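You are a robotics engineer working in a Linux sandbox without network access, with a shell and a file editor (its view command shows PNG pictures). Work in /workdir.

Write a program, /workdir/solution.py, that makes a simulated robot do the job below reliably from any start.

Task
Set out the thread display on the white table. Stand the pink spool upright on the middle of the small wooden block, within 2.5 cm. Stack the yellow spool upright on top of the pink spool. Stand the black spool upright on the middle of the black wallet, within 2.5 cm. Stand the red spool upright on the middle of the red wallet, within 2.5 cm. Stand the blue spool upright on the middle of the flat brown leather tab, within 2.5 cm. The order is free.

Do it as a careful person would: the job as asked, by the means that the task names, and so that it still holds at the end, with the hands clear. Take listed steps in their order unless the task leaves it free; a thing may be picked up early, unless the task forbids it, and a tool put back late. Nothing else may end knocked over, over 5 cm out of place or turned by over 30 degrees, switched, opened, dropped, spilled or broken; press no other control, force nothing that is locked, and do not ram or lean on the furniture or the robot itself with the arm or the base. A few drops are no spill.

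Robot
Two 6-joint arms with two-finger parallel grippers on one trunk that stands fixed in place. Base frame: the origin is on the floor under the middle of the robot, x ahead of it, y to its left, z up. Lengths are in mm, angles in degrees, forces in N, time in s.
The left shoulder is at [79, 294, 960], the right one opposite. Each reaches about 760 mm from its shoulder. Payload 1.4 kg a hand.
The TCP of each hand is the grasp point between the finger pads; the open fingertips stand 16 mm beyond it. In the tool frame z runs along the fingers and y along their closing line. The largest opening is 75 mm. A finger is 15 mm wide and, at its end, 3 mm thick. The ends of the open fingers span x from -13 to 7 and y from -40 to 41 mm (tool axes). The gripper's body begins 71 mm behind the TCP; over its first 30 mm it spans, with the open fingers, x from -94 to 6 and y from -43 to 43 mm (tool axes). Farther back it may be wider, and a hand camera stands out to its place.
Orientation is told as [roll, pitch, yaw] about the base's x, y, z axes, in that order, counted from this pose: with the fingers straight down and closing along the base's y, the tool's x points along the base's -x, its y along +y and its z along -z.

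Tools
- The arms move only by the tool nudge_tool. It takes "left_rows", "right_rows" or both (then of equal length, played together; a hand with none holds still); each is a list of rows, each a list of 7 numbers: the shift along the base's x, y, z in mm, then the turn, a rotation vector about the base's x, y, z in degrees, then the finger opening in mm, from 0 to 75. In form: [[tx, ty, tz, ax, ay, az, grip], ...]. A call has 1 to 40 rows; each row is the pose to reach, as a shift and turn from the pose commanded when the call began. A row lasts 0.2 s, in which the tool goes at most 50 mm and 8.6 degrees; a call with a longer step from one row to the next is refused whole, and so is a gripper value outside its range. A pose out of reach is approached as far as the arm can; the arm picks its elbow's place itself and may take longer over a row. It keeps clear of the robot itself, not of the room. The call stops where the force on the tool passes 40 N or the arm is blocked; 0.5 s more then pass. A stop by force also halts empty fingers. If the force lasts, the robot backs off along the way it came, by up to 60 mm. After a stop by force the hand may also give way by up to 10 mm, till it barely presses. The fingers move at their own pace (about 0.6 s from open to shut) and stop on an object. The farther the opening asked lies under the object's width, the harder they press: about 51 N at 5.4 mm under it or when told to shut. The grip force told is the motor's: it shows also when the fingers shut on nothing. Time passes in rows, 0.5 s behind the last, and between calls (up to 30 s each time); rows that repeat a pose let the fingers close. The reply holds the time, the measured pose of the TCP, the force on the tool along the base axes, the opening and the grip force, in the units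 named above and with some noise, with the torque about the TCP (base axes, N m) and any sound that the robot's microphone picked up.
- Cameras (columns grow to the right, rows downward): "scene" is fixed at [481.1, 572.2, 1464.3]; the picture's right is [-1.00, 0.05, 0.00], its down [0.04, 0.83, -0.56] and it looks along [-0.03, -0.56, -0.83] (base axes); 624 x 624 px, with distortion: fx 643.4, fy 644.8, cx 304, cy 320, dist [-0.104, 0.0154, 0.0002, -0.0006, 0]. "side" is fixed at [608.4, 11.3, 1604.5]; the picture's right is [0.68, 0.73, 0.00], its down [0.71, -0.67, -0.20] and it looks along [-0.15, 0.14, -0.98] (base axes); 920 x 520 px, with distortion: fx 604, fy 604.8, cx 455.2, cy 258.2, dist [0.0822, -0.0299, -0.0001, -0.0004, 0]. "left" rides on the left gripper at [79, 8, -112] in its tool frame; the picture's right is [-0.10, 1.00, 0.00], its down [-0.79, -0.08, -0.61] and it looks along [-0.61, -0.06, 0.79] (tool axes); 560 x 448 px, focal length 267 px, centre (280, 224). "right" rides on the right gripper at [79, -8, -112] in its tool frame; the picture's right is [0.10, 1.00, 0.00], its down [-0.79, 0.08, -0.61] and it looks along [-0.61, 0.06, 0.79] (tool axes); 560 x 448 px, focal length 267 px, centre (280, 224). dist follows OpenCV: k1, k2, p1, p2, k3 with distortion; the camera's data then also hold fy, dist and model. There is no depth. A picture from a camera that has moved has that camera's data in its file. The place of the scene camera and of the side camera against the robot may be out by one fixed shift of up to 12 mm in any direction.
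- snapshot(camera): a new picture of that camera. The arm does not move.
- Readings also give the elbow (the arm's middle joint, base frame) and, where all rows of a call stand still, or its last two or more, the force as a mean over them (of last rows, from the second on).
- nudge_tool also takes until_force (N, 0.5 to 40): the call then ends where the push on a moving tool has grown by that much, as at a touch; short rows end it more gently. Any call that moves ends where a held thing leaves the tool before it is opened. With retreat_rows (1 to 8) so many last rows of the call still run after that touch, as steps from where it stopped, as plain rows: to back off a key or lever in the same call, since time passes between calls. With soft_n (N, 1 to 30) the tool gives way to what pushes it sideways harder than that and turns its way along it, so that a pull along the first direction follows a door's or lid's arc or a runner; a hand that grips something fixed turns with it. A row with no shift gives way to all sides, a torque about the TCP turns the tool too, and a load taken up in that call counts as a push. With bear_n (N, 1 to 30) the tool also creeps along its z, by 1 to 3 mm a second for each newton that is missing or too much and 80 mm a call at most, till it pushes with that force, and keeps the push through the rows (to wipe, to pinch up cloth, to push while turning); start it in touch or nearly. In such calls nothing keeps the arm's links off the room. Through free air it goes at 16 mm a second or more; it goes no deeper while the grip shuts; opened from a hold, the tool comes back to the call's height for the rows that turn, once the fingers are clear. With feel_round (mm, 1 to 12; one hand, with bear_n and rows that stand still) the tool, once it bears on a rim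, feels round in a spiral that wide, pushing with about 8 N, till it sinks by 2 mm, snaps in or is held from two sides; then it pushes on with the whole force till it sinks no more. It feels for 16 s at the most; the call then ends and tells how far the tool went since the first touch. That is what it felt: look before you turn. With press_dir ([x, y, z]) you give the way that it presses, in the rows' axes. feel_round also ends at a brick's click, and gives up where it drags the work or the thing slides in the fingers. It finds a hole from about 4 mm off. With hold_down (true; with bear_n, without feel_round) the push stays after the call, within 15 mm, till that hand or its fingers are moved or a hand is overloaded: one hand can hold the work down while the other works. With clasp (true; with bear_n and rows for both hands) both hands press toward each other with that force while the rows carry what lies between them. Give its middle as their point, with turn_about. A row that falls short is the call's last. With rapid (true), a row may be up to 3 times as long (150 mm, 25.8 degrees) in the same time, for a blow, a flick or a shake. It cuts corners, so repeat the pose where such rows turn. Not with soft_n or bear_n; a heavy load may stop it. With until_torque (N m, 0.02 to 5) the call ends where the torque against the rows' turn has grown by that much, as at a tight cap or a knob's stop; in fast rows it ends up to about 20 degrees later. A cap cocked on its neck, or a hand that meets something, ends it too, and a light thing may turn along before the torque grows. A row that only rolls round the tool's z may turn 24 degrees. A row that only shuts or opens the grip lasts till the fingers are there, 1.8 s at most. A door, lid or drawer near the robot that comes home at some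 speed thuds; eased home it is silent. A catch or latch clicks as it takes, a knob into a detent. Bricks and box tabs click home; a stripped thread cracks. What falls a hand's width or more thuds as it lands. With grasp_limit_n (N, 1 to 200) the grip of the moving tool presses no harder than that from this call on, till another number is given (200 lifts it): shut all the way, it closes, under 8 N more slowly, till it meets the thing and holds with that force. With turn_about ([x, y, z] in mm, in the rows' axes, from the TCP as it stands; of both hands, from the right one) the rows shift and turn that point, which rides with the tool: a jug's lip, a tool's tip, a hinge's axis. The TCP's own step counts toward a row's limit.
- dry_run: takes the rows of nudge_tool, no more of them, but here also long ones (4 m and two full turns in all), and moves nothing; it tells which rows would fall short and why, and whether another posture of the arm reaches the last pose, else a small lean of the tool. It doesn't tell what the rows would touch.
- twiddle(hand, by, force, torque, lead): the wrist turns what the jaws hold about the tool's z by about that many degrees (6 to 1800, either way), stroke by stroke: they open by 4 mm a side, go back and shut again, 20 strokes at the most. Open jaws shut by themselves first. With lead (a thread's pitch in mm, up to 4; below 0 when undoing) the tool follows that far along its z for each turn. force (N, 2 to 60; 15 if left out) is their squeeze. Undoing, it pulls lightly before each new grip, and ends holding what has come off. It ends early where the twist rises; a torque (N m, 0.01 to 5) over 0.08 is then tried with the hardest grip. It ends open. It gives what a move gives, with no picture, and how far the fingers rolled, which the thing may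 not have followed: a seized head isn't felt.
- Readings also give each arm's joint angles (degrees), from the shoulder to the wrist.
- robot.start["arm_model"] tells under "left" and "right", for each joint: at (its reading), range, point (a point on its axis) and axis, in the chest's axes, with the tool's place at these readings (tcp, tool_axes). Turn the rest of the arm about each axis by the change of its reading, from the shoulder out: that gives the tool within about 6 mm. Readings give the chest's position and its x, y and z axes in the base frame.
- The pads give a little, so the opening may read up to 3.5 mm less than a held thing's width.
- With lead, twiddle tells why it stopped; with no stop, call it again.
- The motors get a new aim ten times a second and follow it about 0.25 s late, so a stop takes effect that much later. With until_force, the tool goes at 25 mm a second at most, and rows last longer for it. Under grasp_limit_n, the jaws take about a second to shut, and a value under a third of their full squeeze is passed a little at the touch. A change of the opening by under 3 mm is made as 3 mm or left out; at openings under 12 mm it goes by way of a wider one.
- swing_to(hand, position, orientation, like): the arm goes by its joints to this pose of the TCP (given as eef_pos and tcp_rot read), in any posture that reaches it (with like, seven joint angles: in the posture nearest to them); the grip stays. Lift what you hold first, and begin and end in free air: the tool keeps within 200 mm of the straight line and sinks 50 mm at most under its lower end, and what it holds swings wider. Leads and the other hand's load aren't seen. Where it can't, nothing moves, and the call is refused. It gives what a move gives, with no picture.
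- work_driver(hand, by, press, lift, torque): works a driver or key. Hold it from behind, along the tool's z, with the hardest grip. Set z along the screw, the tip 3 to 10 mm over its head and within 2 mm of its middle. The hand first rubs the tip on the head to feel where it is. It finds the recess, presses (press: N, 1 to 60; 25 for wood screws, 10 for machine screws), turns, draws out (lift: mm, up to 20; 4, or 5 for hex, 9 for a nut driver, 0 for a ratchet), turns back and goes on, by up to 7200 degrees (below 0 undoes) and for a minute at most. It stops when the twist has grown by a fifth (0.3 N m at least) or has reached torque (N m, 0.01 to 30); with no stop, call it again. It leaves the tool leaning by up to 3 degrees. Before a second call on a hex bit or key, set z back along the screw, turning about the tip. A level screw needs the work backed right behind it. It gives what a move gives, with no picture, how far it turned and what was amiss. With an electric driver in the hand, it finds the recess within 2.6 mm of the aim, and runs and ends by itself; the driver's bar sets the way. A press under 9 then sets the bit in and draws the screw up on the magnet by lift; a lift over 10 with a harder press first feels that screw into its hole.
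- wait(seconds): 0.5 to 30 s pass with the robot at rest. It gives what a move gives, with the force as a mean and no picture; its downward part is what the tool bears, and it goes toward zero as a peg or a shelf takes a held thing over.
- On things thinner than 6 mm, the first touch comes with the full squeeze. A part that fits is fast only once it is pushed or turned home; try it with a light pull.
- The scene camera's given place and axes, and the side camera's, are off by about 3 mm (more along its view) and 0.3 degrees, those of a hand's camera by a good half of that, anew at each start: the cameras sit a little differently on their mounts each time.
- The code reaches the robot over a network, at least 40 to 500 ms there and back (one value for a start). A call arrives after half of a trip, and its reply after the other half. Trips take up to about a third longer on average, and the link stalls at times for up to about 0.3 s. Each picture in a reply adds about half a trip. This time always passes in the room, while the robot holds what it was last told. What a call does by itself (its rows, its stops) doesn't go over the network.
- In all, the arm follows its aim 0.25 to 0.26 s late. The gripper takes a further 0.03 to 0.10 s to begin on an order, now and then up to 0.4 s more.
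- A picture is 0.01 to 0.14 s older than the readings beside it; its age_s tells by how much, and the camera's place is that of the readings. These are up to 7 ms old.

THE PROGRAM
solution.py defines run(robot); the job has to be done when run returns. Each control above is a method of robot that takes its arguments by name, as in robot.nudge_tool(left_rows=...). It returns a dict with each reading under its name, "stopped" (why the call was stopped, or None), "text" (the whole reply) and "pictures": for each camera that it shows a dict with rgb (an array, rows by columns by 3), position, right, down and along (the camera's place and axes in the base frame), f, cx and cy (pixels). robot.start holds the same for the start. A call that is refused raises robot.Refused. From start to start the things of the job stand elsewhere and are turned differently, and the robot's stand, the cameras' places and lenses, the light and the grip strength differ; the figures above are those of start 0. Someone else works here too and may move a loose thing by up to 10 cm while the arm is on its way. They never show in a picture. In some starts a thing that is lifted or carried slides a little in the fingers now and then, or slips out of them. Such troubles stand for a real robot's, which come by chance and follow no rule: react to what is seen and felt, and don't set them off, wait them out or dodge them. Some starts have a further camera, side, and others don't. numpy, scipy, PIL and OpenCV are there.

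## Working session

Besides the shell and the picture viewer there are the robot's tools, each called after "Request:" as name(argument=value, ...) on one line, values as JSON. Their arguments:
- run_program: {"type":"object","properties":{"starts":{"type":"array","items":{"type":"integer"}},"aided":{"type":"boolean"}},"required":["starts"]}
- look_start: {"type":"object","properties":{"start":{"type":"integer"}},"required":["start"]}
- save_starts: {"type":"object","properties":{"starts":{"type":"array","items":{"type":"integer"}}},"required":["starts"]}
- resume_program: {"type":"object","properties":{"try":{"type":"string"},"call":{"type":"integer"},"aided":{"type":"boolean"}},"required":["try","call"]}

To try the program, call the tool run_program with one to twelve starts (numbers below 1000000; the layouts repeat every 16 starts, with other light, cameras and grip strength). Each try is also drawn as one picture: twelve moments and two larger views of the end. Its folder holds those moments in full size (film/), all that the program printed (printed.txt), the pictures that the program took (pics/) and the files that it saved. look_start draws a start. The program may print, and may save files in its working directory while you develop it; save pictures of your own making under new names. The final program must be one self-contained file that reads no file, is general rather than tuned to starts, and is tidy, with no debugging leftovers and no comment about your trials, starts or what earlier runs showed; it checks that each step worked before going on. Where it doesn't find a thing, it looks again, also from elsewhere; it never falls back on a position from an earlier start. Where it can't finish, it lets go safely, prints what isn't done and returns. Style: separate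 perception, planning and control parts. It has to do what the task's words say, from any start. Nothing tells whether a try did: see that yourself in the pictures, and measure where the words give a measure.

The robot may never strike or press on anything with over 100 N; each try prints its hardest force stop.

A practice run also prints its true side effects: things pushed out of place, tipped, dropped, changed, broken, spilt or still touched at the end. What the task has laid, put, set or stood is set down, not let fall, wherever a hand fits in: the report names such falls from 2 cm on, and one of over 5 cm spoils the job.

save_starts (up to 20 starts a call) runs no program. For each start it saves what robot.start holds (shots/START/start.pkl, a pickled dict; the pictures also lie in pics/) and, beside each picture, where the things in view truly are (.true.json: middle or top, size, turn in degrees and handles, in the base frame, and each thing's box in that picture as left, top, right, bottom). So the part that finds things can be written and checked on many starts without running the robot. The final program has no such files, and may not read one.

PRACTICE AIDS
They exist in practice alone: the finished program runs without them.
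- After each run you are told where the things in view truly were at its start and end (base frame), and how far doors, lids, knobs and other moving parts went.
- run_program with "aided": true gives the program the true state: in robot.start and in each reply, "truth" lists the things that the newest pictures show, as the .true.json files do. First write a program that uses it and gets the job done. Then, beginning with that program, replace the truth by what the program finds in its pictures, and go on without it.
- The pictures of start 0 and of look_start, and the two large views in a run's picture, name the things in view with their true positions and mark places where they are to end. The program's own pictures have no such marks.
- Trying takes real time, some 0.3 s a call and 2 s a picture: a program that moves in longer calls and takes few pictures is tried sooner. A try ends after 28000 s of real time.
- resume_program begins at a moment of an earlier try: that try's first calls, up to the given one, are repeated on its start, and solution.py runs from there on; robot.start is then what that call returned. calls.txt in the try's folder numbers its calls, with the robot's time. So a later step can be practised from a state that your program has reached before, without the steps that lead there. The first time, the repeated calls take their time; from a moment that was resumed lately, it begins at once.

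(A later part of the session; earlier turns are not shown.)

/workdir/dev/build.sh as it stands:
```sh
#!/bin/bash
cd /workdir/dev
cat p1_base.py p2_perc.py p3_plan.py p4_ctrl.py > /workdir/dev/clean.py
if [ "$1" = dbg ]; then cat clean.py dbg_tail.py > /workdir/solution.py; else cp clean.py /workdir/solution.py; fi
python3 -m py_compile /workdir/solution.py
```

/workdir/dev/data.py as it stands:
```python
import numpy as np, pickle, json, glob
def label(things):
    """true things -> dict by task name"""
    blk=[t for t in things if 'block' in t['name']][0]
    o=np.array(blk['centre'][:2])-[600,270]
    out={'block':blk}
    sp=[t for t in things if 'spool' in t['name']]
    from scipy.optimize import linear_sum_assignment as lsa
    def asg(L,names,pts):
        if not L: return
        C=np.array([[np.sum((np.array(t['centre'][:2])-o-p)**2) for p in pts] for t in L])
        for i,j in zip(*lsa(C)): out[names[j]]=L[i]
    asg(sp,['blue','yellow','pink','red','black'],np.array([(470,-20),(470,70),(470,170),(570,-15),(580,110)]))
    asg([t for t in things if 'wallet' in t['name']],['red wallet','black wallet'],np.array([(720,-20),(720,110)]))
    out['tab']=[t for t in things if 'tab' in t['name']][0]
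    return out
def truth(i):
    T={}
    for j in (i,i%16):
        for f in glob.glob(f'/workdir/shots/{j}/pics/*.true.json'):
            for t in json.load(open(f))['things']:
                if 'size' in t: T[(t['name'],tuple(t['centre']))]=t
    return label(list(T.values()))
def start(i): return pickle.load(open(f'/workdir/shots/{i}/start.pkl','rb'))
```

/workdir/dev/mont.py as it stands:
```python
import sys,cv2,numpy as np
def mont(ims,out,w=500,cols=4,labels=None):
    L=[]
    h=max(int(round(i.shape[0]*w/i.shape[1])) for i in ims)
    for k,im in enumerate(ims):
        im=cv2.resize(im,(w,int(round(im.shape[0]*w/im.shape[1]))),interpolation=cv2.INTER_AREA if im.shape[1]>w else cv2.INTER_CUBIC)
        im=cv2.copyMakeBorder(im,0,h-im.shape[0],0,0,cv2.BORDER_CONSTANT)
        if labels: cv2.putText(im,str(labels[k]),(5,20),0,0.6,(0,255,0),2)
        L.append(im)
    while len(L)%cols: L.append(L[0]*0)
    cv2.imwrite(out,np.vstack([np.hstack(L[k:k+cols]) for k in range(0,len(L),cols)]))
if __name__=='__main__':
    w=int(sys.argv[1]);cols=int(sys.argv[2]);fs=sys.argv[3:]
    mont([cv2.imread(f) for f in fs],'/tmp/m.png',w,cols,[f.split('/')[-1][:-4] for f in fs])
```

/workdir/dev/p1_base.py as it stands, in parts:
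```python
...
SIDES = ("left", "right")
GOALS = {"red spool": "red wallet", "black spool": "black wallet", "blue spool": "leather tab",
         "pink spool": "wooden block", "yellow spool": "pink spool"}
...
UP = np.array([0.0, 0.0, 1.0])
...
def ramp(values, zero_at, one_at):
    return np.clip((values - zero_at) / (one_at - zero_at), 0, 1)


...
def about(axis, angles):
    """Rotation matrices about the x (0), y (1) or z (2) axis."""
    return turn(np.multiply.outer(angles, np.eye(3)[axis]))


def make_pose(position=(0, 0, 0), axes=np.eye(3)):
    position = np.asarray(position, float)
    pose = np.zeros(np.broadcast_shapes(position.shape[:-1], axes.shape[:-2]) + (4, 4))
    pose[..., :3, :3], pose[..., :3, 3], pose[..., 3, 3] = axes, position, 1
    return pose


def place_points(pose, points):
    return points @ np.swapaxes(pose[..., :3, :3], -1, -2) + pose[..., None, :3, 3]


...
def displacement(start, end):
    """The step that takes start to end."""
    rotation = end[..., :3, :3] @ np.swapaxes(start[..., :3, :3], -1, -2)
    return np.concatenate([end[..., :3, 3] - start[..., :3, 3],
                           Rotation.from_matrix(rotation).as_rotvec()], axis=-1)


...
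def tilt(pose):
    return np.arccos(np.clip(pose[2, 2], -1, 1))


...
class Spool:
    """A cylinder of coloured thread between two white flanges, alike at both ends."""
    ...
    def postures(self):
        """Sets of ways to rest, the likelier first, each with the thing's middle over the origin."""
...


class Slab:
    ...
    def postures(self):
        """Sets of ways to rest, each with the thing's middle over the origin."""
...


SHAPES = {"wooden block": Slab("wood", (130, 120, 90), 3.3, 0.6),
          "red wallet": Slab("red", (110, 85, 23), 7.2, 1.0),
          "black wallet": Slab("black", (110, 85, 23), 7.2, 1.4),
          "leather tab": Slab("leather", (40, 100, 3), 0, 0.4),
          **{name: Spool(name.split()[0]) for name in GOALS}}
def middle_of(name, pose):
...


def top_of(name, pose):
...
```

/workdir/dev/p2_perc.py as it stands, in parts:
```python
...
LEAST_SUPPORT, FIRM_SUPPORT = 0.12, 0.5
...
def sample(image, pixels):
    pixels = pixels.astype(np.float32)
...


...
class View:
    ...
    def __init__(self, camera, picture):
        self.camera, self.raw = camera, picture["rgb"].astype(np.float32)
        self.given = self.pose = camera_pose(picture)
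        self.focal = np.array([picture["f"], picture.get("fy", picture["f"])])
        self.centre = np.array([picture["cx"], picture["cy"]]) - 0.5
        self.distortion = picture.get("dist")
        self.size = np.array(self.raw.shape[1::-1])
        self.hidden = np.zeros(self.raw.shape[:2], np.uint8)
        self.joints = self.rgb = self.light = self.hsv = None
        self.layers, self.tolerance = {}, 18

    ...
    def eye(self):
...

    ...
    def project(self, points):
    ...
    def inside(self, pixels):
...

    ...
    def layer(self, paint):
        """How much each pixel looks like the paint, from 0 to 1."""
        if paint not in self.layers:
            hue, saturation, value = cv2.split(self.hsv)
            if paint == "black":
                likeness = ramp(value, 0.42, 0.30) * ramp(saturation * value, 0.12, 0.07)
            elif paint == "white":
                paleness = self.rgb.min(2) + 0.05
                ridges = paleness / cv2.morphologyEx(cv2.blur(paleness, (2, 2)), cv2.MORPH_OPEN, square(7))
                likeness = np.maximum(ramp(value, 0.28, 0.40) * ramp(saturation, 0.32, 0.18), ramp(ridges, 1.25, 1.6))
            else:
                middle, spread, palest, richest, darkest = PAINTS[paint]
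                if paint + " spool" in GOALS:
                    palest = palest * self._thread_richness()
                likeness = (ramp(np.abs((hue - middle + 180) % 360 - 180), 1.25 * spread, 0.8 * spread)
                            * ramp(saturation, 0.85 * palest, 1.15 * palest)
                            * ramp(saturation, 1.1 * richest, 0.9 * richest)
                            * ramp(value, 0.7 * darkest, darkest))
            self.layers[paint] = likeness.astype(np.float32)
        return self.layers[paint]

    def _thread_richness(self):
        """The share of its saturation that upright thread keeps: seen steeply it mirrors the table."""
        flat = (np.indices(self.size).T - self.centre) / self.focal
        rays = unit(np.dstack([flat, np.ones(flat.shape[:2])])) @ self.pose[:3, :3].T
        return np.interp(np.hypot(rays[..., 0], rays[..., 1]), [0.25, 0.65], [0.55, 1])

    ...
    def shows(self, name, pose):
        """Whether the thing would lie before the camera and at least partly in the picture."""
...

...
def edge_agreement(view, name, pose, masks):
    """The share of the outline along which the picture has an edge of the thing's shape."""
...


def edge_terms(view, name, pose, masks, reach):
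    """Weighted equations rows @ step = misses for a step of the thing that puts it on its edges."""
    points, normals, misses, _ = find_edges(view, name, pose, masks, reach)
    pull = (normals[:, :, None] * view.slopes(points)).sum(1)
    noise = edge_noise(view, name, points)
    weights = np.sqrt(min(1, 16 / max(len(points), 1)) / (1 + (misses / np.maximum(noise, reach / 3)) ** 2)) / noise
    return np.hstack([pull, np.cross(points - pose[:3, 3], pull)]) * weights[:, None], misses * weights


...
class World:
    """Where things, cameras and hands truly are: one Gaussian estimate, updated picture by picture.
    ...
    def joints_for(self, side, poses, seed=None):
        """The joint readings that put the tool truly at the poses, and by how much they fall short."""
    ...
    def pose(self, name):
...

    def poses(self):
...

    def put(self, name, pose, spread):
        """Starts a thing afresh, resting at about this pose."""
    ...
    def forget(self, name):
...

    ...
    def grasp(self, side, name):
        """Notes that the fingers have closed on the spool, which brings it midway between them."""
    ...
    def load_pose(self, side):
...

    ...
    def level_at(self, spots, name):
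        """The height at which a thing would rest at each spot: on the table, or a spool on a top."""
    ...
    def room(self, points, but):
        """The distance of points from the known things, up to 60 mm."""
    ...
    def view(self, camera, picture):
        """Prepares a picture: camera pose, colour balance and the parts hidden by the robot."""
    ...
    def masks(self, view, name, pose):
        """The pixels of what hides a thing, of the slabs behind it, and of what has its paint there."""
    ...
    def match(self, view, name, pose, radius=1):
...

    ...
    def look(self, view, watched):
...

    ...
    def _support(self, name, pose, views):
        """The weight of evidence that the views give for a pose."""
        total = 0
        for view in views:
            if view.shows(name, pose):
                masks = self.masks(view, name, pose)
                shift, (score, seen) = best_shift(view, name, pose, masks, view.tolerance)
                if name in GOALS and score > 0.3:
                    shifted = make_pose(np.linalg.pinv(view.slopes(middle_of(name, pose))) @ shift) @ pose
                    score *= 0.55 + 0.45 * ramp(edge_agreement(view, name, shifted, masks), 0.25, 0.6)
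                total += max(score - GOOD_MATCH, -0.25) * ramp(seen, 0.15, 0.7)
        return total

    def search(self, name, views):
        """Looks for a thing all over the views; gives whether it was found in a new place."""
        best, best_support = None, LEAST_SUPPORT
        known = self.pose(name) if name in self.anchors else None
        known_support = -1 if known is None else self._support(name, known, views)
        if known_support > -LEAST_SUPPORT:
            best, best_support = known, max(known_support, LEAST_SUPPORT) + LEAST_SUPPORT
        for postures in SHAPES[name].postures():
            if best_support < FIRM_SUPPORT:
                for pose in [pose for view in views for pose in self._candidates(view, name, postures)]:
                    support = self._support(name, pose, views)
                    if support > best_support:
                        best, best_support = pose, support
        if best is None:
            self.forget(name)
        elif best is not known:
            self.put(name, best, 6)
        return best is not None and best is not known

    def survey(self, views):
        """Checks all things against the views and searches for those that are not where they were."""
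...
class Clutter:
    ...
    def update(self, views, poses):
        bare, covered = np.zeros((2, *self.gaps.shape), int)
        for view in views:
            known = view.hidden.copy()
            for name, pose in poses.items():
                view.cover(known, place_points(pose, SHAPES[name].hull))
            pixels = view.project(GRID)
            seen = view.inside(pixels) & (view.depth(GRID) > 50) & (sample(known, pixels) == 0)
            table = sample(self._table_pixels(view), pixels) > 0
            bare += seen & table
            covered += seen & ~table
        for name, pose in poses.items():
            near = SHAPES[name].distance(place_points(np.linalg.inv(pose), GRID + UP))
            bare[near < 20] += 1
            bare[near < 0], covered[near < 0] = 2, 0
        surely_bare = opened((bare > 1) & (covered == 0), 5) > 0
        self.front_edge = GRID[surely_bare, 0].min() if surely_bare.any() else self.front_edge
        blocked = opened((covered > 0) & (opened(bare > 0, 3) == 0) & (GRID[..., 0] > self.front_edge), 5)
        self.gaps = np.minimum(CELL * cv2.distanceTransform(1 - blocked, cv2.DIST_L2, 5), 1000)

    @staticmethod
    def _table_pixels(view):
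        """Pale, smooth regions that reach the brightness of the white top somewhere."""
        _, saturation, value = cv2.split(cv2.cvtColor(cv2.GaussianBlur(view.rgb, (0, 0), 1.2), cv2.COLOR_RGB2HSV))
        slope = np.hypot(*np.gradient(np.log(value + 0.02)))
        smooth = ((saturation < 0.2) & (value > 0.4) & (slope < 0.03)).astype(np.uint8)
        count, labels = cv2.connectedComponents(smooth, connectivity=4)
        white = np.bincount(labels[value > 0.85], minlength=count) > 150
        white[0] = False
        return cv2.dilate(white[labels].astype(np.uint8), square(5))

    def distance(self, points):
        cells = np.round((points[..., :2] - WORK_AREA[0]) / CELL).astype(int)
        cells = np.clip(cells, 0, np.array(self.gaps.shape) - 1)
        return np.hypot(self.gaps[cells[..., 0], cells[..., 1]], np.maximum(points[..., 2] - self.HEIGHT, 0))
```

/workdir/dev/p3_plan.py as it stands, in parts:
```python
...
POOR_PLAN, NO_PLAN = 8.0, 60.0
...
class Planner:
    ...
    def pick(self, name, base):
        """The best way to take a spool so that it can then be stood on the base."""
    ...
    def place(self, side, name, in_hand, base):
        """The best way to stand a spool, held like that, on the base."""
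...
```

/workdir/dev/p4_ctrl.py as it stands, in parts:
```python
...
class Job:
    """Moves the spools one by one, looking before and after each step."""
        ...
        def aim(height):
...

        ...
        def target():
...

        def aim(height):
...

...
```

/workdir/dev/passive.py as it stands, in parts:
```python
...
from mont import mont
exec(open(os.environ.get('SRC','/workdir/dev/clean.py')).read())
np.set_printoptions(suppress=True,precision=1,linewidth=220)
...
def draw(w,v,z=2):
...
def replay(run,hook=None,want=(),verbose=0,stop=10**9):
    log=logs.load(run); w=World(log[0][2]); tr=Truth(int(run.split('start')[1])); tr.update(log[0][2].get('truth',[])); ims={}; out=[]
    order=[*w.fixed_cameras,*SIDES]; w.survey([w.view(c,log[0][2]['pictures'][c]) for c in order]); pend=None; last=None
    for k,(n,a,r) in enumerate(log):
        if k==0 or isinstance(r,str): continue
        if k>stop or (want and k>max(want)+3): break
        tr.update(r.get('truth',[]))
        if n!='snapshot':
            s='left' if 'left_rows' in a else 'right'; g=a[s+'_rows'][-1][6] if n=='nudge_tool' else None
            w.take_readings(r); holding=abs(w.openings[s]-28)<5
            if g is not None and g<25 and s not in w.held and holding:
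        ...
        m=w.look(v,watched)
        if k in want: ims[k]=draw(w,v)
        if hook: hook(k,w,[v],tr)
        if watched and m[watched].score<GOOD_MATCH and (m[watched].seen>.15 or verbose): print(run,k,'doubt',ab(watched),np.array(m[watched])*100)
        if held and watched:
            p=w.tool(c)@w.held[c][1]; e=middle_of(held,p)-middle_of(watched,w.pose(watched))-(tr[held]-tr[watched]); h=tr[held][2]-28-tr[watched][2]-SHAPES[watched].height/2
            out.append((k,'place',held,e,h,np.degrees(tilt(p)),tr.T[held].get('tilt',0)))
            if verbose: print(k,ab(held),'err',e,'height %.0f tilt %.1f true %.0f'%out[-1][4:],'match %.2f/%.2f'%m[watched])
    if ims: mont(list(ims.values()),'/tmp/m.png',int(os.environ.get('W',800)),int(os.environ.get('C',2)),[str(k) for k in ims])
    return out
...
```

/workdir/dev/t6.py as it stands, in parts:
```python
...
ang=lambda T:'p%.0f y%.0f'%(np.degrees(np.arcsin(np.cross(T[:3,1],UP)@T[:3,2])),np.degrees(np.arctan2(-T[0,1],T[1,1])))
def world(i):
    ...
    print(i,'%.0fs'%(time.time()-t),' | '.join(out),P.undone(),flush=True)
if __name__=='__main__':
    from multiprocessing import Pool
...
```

```bash
cd /workdir/dev && export OMP_NUM_THREADS=1 && cat > /tmp/e.py <<'EOF'
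import sys; sys.path.insert(0,'/workdir/dev')
from passive import *
st=data.start(0); w=World(st); views=[w.view(c,p) for c,p in sorted(st['pictures'].items(),key=lambda x:x[0] in SIDES)]
sup=w._support
def s(n,p,vs):
    x=sup(n,p,vs)
    if n=='black spool' and x>-.1: print(p[:3,3].round(),round(tilt(p)),'%.2f'%x,[(v.camera,*np.round(100*np.array(w.match(v,n,p,v.tolerance))).tolist(),round(100*edge_agreement(v,n,p,w.masks(v,n,p)))) for v in vs if v.shows(n,p)])
    return x
w._support=s; w.survey(views)
mont([draw(w,v) for v in views],'/tmp/m.png',800,2)
EOF
python3 /tmp/e.py
```

```text
[ 671. -248.    0.] 0 0.03 [('scene', 83.0, 100.0, 32)]
[578. 115.   0.] 0 0.09 [('scene', 81.0, 100.0, 48), ('side', 34.0, 0.0, 3)]
[ 344. -177.    0.] 0 -0.10 [('scene', 34.0, 0.0, 50), ('side', 33.0, 36.0, 22)]
[ 675. -270.   15.] 2 0.13 [('scene', 83.0, 100.0, 37), ('side', 53.0, 9.0, 50)]
[ 310. -199.   15.] 2 0.00 [('scene', 34.0, 0.0, 50), ('side', 45.0, 0.0, 50)]
[ 306. -161.   15.] 2 0.00 [('scene', 34.0, 0.0, 50), ('side', 45.0, 0.0, 50)]
[577. 114.   0.] 0 0.19 [('scene', 81.0, 100.0, 50), ('side', 34.0, 0.0, 3), ('right', 34.0, 0.0, 50), ('left', 66.0, 100.0, 63)]
[578. 114.  -0.] 0 0.22 [('scene', 82.0, 100.0, 46), ('side', 34.0, 0.0, 3), ('right', 34.0, 0.0, 50), ('left', 65.0, 100.0, 63)]
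```

View /tmp/m.png

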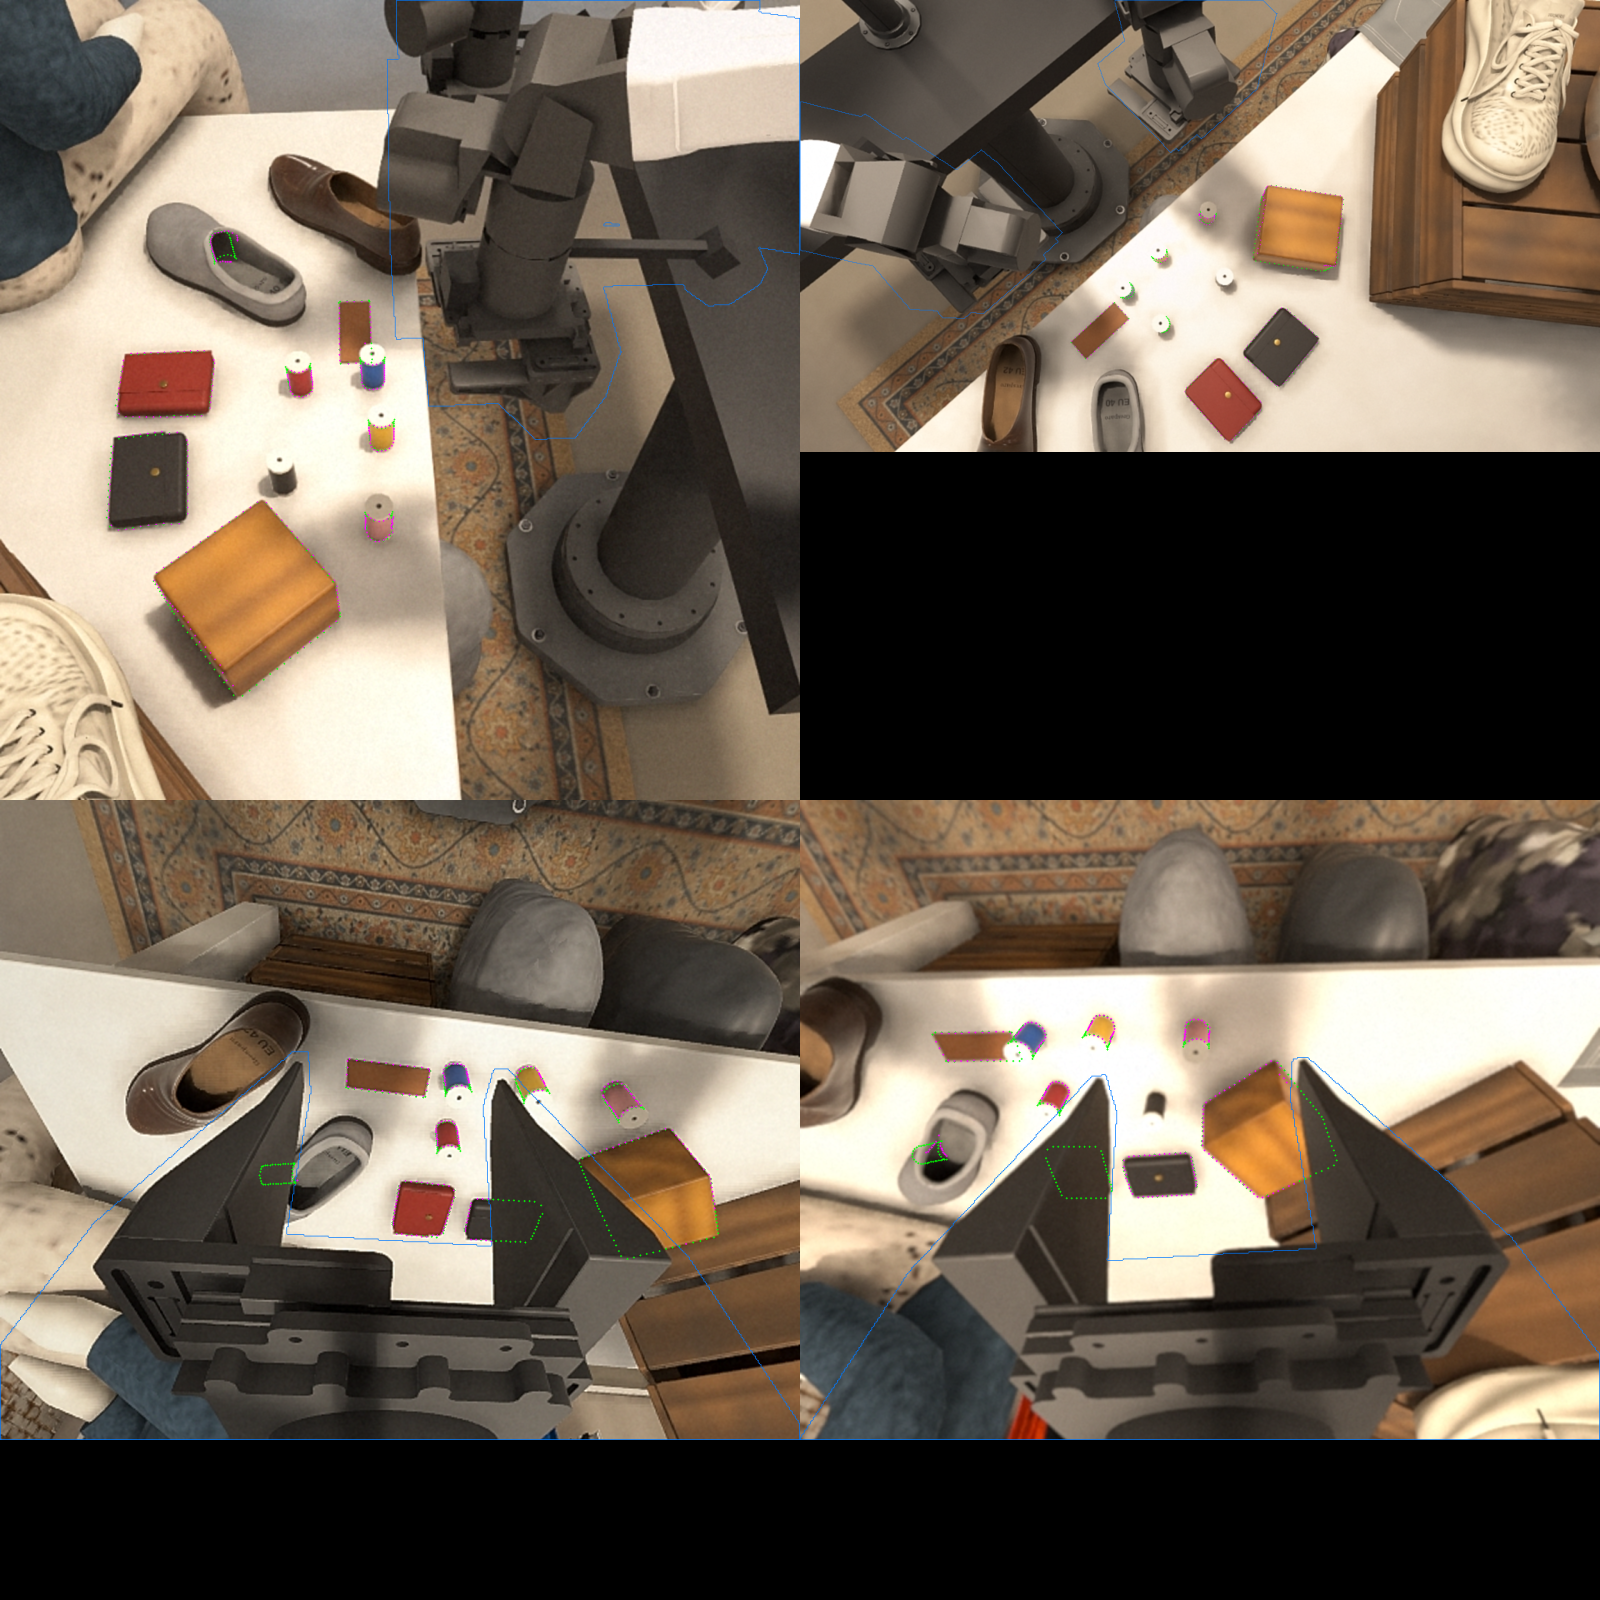

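```bash
cd /workdir/dev && export OMP_NUM_THREADS=1 && python3 - <<'EOF'
s=open('p2_perc.py').read()
s=s.replace("best, best_support = known, max(known_support, LEAST_SUPPORT) + LEAST_SUPPORT","best, best_support = known, max(known_support, 0) + LEAST_SUPPORT")
s=s.replace('''                    score *= 0.55 + 0.45 * ramp(edge_agreement(view, name, shifted, masks), 0.25, 0.6)
''','''                    score *= 0.6 + 0.4 * ramp(edge_agreement(view, name, shifted, masks), 0.2, 0.55)
                    if middle_of(name, pose)[2] < Spool.height / 2 + 2:
                        score *= 0.6 + 0.4 * ramp(bare_share(view, middle_of(name, shifted), masks), 0.15, 0.4)
''')
s=s.replace('''def edge_terms(''','''def bare_share(view, point, masks):
    """The share of a ring on the table round the point that shows as bare top."""
    pixels = view.project(point * [1, 1, 0] + 32 * about(2, np.arange(24) * np.pi / 12)[:, :, 0])
    open_to_view = view.inside(pixels) & (sample(masks.hidden | masks.backdrop, pixels[None])[0] == 0)
    return (1 + sample(view.layer("table"), pixels[None])[0, open_to_view].sum()) / (2 + open_to_view.sum())


def edge_terms(''')
a=s.index("    @staticmethod\n    def _table_pixels"); b=s.index("    def distance(self, points):\n        cells")
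body=s[a:b]; s=s[:a]+s[b:]
body=body.replace("    @staticmethod\n","").replace("(view)","(self)").replace("view.rgb","self.rgb")
s=s.replace("    def _thread_richness(self):",body+"    def _thread_richness(self):")
s=s.replace("sample(self._table_pixels(view), pixels) > 0",'sample(view.layer("table"), pixels) > 0.5')
s=s.replace('''            if paint == "black":
''','''            if paint == "table":
                likeness = self._table_pixels()
            elif paint == "black":
''')
open('p2_perc.py','w').write(s)
EOF
./build.sh; python3 /tmp/e.py; sed -i "s/^mont(ims.*//" t1.py; (python3 t1.py none $(seq 0 19) > /tmp/a.txt &  python3 t1.py side $(seq 0 19) > /tmp/b.txt; wait); cut -c1-150 /tmp/a.txt; cut -c1-150 /tmp/b.txt
```

```text
[578. 115.   0.] 0 0.15 [('scene', 81.0, 100.0, 48), ('side', 34.0, 0.0, 3)]
[ 344. -177.    0.] 0 -0.10 [('scene', 34.0, 0.0, 50), ('side', 33.0, 36.0, 22)]
[ 310. -199.   15.] 2 0.00 [('scene', 34.0, 0.0, 50), ('side', 45.0, 0.0, 50)]
[ 306. -161.   15.] 2 0.00 [('scene', 34.0, 0.0, 50), ('side', 45.0, 0.0, 50)]
[577. 114.   0.] 0 0.27 [('scene', 82.0, 100.0, 46), ('side', 34.0, 0.0, 3), ('right', 34.0, 0.0, 50), ('left', 64.0, 100.0, 63)]
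[577. 114.   0.] 0 0.27 [('scene', 81.0, 100.0, 50), ('side', 34.0, 0.0, 3), ('right', 34.0, 0.0, 50), ('left', 67.0, 100.0, 63)]
[578. 114.   0.] 0 0.24 [('scene', 82.0, 100.0, 41), ('side', 34.0, 0.0, 3), ('right', 34.0, 0.0, 50), ('left', 65.0, 100.0, 63)]
0 13.5s table 0.1 shift [ 3.  -5.9] worst (np.float64(0.9), 'wooden block') missing [] []
1 9.4s table -0.6 shift [-1.8  1.4] worst (np.float64(1.3), 'black wallet') missing [] []
2 9.3s table -0.1 shift [-1.3 -5. ] worst (np.float64(0.9), 'red wallet') missing [] []
3 8.6s table -1.0 shift [3.8 3. ] worst (np.float64(1.3), 'black wallet') missing [] []
4 9.0s table 0.9 shift [ 3.7 -7.7] worst (np.float64(1.8), 'wooden block') missing [] []
5 8.1s table 1.9 shift [ 4.3 -0.4] worst (np.float64(1.1), 'wooden block') missing [] []
6 8.8s table 1.5 shift [-4.8 -8.2] worst (np.float64(1.0), 'red wallet') missing [] []
7 7.8s table -1.3 shift [0.7 6.9] worst (np.float64(1.2), 'wooden block') missing [] []
8 9.3s table 4.1 shift [-9.9 -3.7] worst (np.float64(3.8), 'black wallet') missing [] []
9 5.6s table 3.2 shift [ 3.6 10.1] worst (np.float64(1.5), 'black wallet') missing [] []
10 7.8s table 2.1 shift [1.9 2.9] worst (np.float64(0.9), 'black wallet') missing [] []
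11 10.1s table 1.4 shift [-1.5 -1.3] worst (np.float64(1.6), 'black wallet') missing [] []
12 9.2s table 2.6 shift [-7.4  3.5] worst (np.float64(1.3), 'wooden block') missing [] []
13 7.2s table 1.5 shift [-6.7  2.6] worst (np.float64(0.7), 'leather tab') missing [] []
14 7.3s table -3.0 shift [3.4 4.6] worst (np.float64(1.2), 'black wallet') missing [] []
15 12.0s table 0.7 shift [-3.7  2.9] worst (np.float64(1.3), 'black wallet') missing [] []
16 10.0s table 3.3 shift [-8.4 -4.5] worst (np.float64(1.0), 'wooden block') missing [] []
17 8.9s table 5.2 shift [ 1.3 -7.5] worst (np.float64(1.5), 'wooden block') missing [] []
18 8.2s table 4.3 shift [7.  7.6] worst (np.float64(0.8), 'blue spool') missing [] []
19 7.2s table -0.5 shift [-6.2 -4.1] worst (np.float64(1.2), 'wooden block') missing [] []
0 7.9s table 1.3 shift [ 4.  -4.6] worst (np.float64(1.4), 'red wallet') missing [] []
1 6.2s table 1.6 shift [-3.8 -5. ] worst (np.float64(1.5), 'black wallet') missing [] []
2 4.2s table -0.4 shift [ 0.7 -5.2] worst (np.float64(1.2), 'red wallet') missing [] []
3 5.1s table -0.8 shift [4. 3.] worst (np.float64(1.9), 'black wallet') missing [] []
4 4.4s table 1.0 shift [ 6.7 -9. ] worst (np.float64(1.5), 'red wallet') missing [] []
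5 7.0s table 2.3 shift [ 4.  -2.4] worst (np.float64(1.5), 'pink spool') missing [] []
6 5.6s table 3.1 shift [-5.3 -5.6] worst (np.float64(1.5), 'red wallet') missing [] []
7 5.0s table -1.0 shift [2.5 5.4] worst (np.float64(1.1), 'black wallet') missing [] []
8 5.7s table 7.8 shift [-11.9  -4.2] worst (np.float64(5.1), 'black wallet') missing [] []
9 4.7s table 4.3 shift [ 4.4 11.6] worst (np.float64(1.5), 'black wallet') missing [] []
10 4.1s table 2.5 shift [3.8 3. ] worst (np.float64(1.8), 'black wallet') missing [] []
11 8.5s table 2.5 shift [-1.   1.4] worst (np.float64(2.7), 'black wallet') missing [] []
12 5.4s table 3.8 shift [-8.   3.7] worst (np.float64(1.2), 'wooden block') missing [] []
13 5.1s table 1.3 shift [-5.8  0.5] worst (np.float64(0.8), 'leather tab') missing [] []
14 4.9s table -2.6 shift [5.  1.8] worst (np.float64(2.0), 'leather tab') missing [] []
15 5.6s table 3.5 shift [-3.4  3.7] worst (np.float64(1.8), 'wooden block') missing [] []
16 11.0s table 9.6 shift [-12.3  -5.4] worst (np.float64(5.5), 'black wallet') missing [] []
17 12.2s table 8.1 shift [ 4.2 -9.7] worst (np.float64(1.5), 'wooden block') missing [] []
18 4.2s table 4.8 shift [5.5 9.9] worst (np.float64(1.6), 'wooden block') missing [] []
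19 4.6s table 0.6 shift [-4.3 -2.2] worst (np.float64(1.2), 'wooden block') missing [] []
```

```bash
cd /workdir/dev && export OMP_NUM_THREADS=1 && rm -f /tmp/w*.pkl && cat > t7.py <<'EOF'
from t6 import *
def one(seed):
    rng=np.random.default_rng(seed); w,P=world(seed%4); n=list(GOALS)[rng.integers(4)]
    for x in list(GOALS)[:list(GOALS).index(n)]: w.put(x,make_pose(top_of(GOALS[x],w.pose(GOALS[x]))),1)
    a,b=w.pose(n)[:3,3],w.pose(GOALS[n])[:3,3]; w.forget(n)
    while 1:
        c=(a+(b-a)*rng.random()+rng.normal(0,35,3))*[1,1,0]; c[2]=w.level_at(c[None],n)[0]; yaw=rng.random()*np.pi
        p=make_pose(c,about(2,yaw))@SHAPES[n].postures()[1][0]
        if w.room(place_points(p,SHAPES[n].hull)+2*UP,[n]).min()>1 and c[0]>w.clutter.front_edge+15: break
    w.put(n,p,1); t=time.time(); base=GOALS[n]; k=P.pick(n,base)
    if k.cost>=NO_PLAN: base=None; k=P.pick(n,None)
    o='%d %s at %s yaw %.0f room %.0f cost %.1f %s %.0fs'%(seed,n[:4],c.round(),np.degrees(yaw),w.room(middle_of(n,p)[None],[n])[0],k.cost,base,time.time()-t)
    if k.cost<NO_PLAN:
        tool=p@k.on_spool; w.joints[k.side]=w.joints_for(k.side,tool)[0]; j=w.joints[k.side]; w.grasp(k.side,n); ih=w.held[k.side].in_hand; q=P.place(k.side,n,ih,base)
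        t2=(w.pose(base) if base else np.eye(4))@q.on_base@np.linalg.inv(ih); o+=' %s %s>%s %.1f J%s'%(k.side,ang(tool),ang(t2),q.cost,np.degrees(j).round())
    print(o,flush=True)
if __name__=='__main__':
    from multiprocessing import Pool
    cv2.setNumThreads(1)
    for i in range(4): world(i)
    with Pool(2) as p: p.map(one,range(int(sys.argv[1])),1)
EOF
python3 t7.py 40
cat > dbg_tail.py <<'EOF'


# ---- development recorder
import pickle as _pk, time as _tm, traceback as _tb
np.set_printoptions(suppress=True, precision=1, linewidth=200)
_T = []
def _p(*a): _T.append(' '.join(map(str, a)))
_print = print
def print(*a): _print(*a); _p(*a)
_ab = lambda k: k[:3] + k.split()[1][0]
class _Rec:
    def __init__(s, robot):
        s.r, s.start, s.Refused, s.log = robot, robot.start, robot.Refused, [('start', {}, robot.start)]
        if _DROP: s.start = {**s.start, 'pictures': {c: p for c, p in s.start['pictures'].items() if c != 'side'}}; s.log = [('start', {}, s.start)]
    def __getattr__(s, k):
        f = getattr(s.r, k)
        def g(**a):
            try: r = f(**a)
            except s.Refused as e:
                s.log.append((k, a, e)); raise
            s.log.append((k, a, r)); return r
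        return g
def _trace(job):
    w = job.world; look = w.look; see = w.see_load; log = job.robot.log; survey = w.survey
    def a(view, watched):
        m = look(view, watched)
        _p('   [%d] %s tcp %s' % (len(log) - 1, view.camera, w.tool(view.camera)[:3, 3]), ' '.join('%s:%d/%d' % (_ab(k), 99 * x.score, 99 * x.seen) for k, x in m.items() if x.seen > 0.05))
        return m
    def s(view):
        before = w.held[view.camera][1]; ok = see(view); d = displacement(before, w.held[view.camera][1])
        _p('      load', ok, d[:3], np.degrees(d[3:]), 'width', w.openings[view.camera]); return ok
    def sv(views):
        before = w.poses(); survey(views); now = w.poses()
        _p('   [%d] survey' % (len(log) - 1), 'missing', [_ab(k) for k in SHAPES if k not in now], 'new', {_ab(k): [*v[:3, 3].round().tolist(), round(tilt(v))] for k, v in now.items() if k not in before or np.linalg.norm((v - before[k])[:3, 3]) > 8})
    w.look, w.see_load, w.survey = a, s, sv
    take = job.take
    def t(p):
        tool = w.pose(p.name) @ p.on_spool
        _p('PICK cost %.1f pitch %.0f yaw %.0f' % (p.cost, np.degrees(np.arcsin(np.cross(tool[:3, 1], UP) @ tool[:3, 2])), np.degrees(np.arctan2(-tool[0, 1], tool[1, 1]))), 'table', w.mean[0].round(1))
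        return take(p)
    job.take = t
    home = job.home_in
    def h(side, watched, aim, within):
        n = len(log); home(side, watched, aim, within); d = displacement(w.tool(side), aim())
        _p('      homed', len(log) - n, 'calls, miss', d[:3], np.degrees(d[3:]), 'elbow %.0f' % np.degrees(w.joints[side][2]))
    job.home_in = h
    lower = job.lower
    def l(side, base, target):
        n = len(log); lower(side, base, target); p = w.load_pose(side)
        _p('      lowered', len(log) - n, 'calls, off target', (p - target())[:3, 3], 'tilt %.1f' % np.degrees(tilt(p)))
    job.lower = l
    _HOOK(job)
def _HOOK(job): pass
_DROP = False
def run(robot):
    rec = _Rec(robot); t = _tm.process_time()
    try:
        job = Job(rec); _trace(job); job.run()
        _p('END', {_ab(k): v[:3, 3].round().tolist() for k, v in job.world.poses().items()})
    except Exception:
        print(_tb.format_exc())
    print('cpu', round(_tm.process_time() - t), 'calls', len(rec.log))
    strip = lambda r: {**r, 'pictures': {c: {k: v for k, v in p.items() if k != 'rgb'} for c, p in r.get('pictures', {}).items()}} if isinstance(r, dict) else str(r)
    _pk.dump([(k, a, strip(r)) for k, a, r in rec.log], open('log.pkl', 'wb')); open('trace.txt', 'w').write('\n'.join(_T) + '\n')
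EOF
./build.sh dbg
```

```text
1 blac at [664. 121.  23.] yaw 136 room 15 cost inf None 0s
0 pink at [531. 203.   0.] yaw 164 room 31 cost 47.5 wooden block 1s left p46 y-16>p-44 y116 1.5 J[ 10.  56. 117. -36.  88.  -8.]
2 pink at [449.  63.   0.] yaw 131 room 40 cost 12.5 wooden block 0s left p50 y-49>p-40 y-122 1.3 J[ 25.  56. 127. -52.  73. -12.]
4 blue at [541. -44.   0.] yaw 68 room 33 cost 14.3 leather tab 0s right p50 y68>p-40 y136 1.2 J[ 19.  65.  89. -13.  53. -35.]
5 blue at [399. -71.   3.] yaw 69 room 15 cost 9.0 leather tab 0s left p50 y-111>p-40 y-169 1.9 J[ 35.  67.  82.  14.  43. -70.]
3 pink at [470. 123.   0.] yaw 78 room 60 cost 15.0 None 1s right p46 y78>p-44 y-80 10.5 J[ 40.  69.  77.  -8.  63. -28.]
6 blac at [523.  41.   0.] yaw 59 room 60 cost 11.7 None 1s right p50 y59>p-40 y-81 2.1 J[ 30.  69.  86. -16.  70. -19.]
8 blue at [ 445. -117.    0.] yaw 70 room 30 cost 20.7 leather tab 0s right p50 y70>p-40 y136 1.2 J[ 12.  54. 120. -27.  48. -45.]
7 pink at [531. 182.  90.] yaw 157 room 15 cost 7.9 wooden block 1s left p50 y-23>p-40 y103 1.4 J[ 13.  38. 125. -37.  81.  -8.]
9 blac at [503. 120.   0.] yaw 165 room 60 cost 77.5 None 1s
10 pink at [425. 150.   0.] yaw 24 room 60 cost 5.3 wooden block 1s left p50 y24>p-40 y-122 1.3 J[ 38.  53. 128. -32. 135.  54.]
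12 blue at [440. -84.   0.] yaw 1 room 35 cost 5.1 leather tab 0s right p50 y1>p-40 y136 1.2 J[ 39.  54. 126. -43. 117.  29.]
13 pink at [563. 264.  90.] yaw 170 room 15 cost 7.8 wooden block 0s left p50 y-10>p-40 y109 1.4 J[  3.  42. 118. -29.  86.  -5.]
11 red  at [637. -85.  23.] yaw 167 room 15 cost 18.9 None 1s right p50 y-13>p-40 y-80 9.8 J[ 29.  71.  70.  -6. 121.  29.]
15 pink at [546. 143.  90.] yaw 141 room 15 cost 7.8 wooden block 0s left p50 y-39>p-40 y103 1.4 J[ 13.  42. 115. -28.  69. -19.]
14 red  at [ 531. -187.    0.] yaw 99 room 60 cost 35.8 red wallet 1s right p-32 y-81>p58 y4 0.0 J[-6. 89. 44. 60. 58. 75.]
16 blue at [518. -25.   0.] yaw 4 room 34 cost 12.4 leather tab 0s right p50 y4>p-40 y136 1.2 J[ 38.  62. 100. -27. 113.  25.]
17 blue at [397. -76.   3.] yaw 69 room 15 cost 9.8 leather tab 0s left p50 y-111>p-40 y-169 1.9 J[ 36.  67.  83.  13.  44. -68.]
19 blue at [ 457. -163.    3.] yaw 129 room 15 cost 9.7 leather tab 0s right p50 y-51>p-40 y126 1.4 J[ 37.  58. 100.  15. 141.  85.]
18 pink at [538. 150.  90.] yaw 102 room 15 cost 8.0 wooden block 1s left p50 y-78>p-40 y-122 1.3 J[  4.  52.  89.  19.  43. -62.]
21 blac at [547. 163.   0.] yaw 177 room 26 cost inf None 0s
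20 pink at [582. 227.  90.] yaw 13 room 15 cost 7.8 wooden block 0s left p50 y13>p-40 y116 1.6 J[ 13.  46. 108. -16. 111.  13.]
23 red  at [ 615. -148.    0.] yaw 154 room 39 cost inf None 0s
22 pink at [405. 118.   0.] yaw 178 room 60 cost 5.6 wooden block 1s left p50 y-2>p-40 y-122 1.3 J[ 38.  54. 140. -60. 118.  28.]
24 blac at [598. 104.   0.] yaw 103 room 60 cost inf None 0s
25 blue at [399. -99.   3.] yaw 35 room 15 cost 17.5 leather tab 0s right p50 y35>p-40 y126 0.9 J[ 29.  54. 142. -66.  86.  -2.]
26 pink at [496. 197.  90.] yaw 99 room 15 cost 8.3 wooden block 1s left p50 y-81>p-40 y-122 1.3 J[ -2.  47.  98.  25.  41. -76.]
27 red  at [555. -81.   0.] yaw 73 room 60 cost 21.5 None 1s right p50 y73>p-40 y-80 9.8 J[ 14.  66.  85.  -5.  48. -46.]
28 blue at [ 482. -115.    3.] yaw 59 room 15 cost 17.3 leather tab 0s right p50 y59>p-40 y136 1.2 J[ 14.  55. 117. -33.  55. -32.]
29 pink at [440. 165.   0.] yaw 34 room 60 cost 10.1 wooden block 1s left p46 y34>p-44 y109 1.3 J[ 34.  53. 118. -12. 132.  58.]
30 red  at [561. -91.   0.] yaw 156 room 53 cost 9.2 None 1s right p50 y-24>p-40 y-71 5.0 J[ 30.  69.  83.   1. 129.  45.]
31 blue at [ 446. -107.    3.] yaw 7 room 15 cost 9.5 leather tab 0s right p50 y7>p-40 y134 1.0 J[ 35.  54. 132. -55. 110.  19.]
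32 pink at [547. 249.  90.] yaw 175 room 15 cost 7.9 wooden block 0s left p50 y-5>p-40 y116 1.6 J[  6.  40. 122. -28.  92.  -4.]
33 pink at [513. 241.  90.] yaw 65 room 15 cost 8.7 wooden block 1s left p50 y65>p-40 y109 1.4 J[ 22.  53.  86.  38. 140.  84.]
34 red  at [666. -70.  23.] yaw 164 room 15 cost 13.7 None 1s right p50 y-16>p-40 y-71 5.0 J[ 26.  86.  40.  19. 121.  32.]
36 blac at [629. 103.   0.] yaw 92 room 59 cost inf None 0s
35 red  at [628. -41.  23.] yaw 0 room 15 cost 10.2 None 1s left p50 y0>p-40 y92 2.5 J[ 39.  84.  42.   7. 118.  25.]
38 red  at [594. -57.   0.] yaw 94 room 21 cost inf None 0s
39 pink at [501. 144.   0.] yaw 142 room 26 cost inf None 0s
37 red  at [577.   1.   0.] yaw 81 room 37 cost 47.6 None 1s right p46 y81>p-44 y172 4.2 J[ 21.  82.  50.  20.  52. -48.]
```

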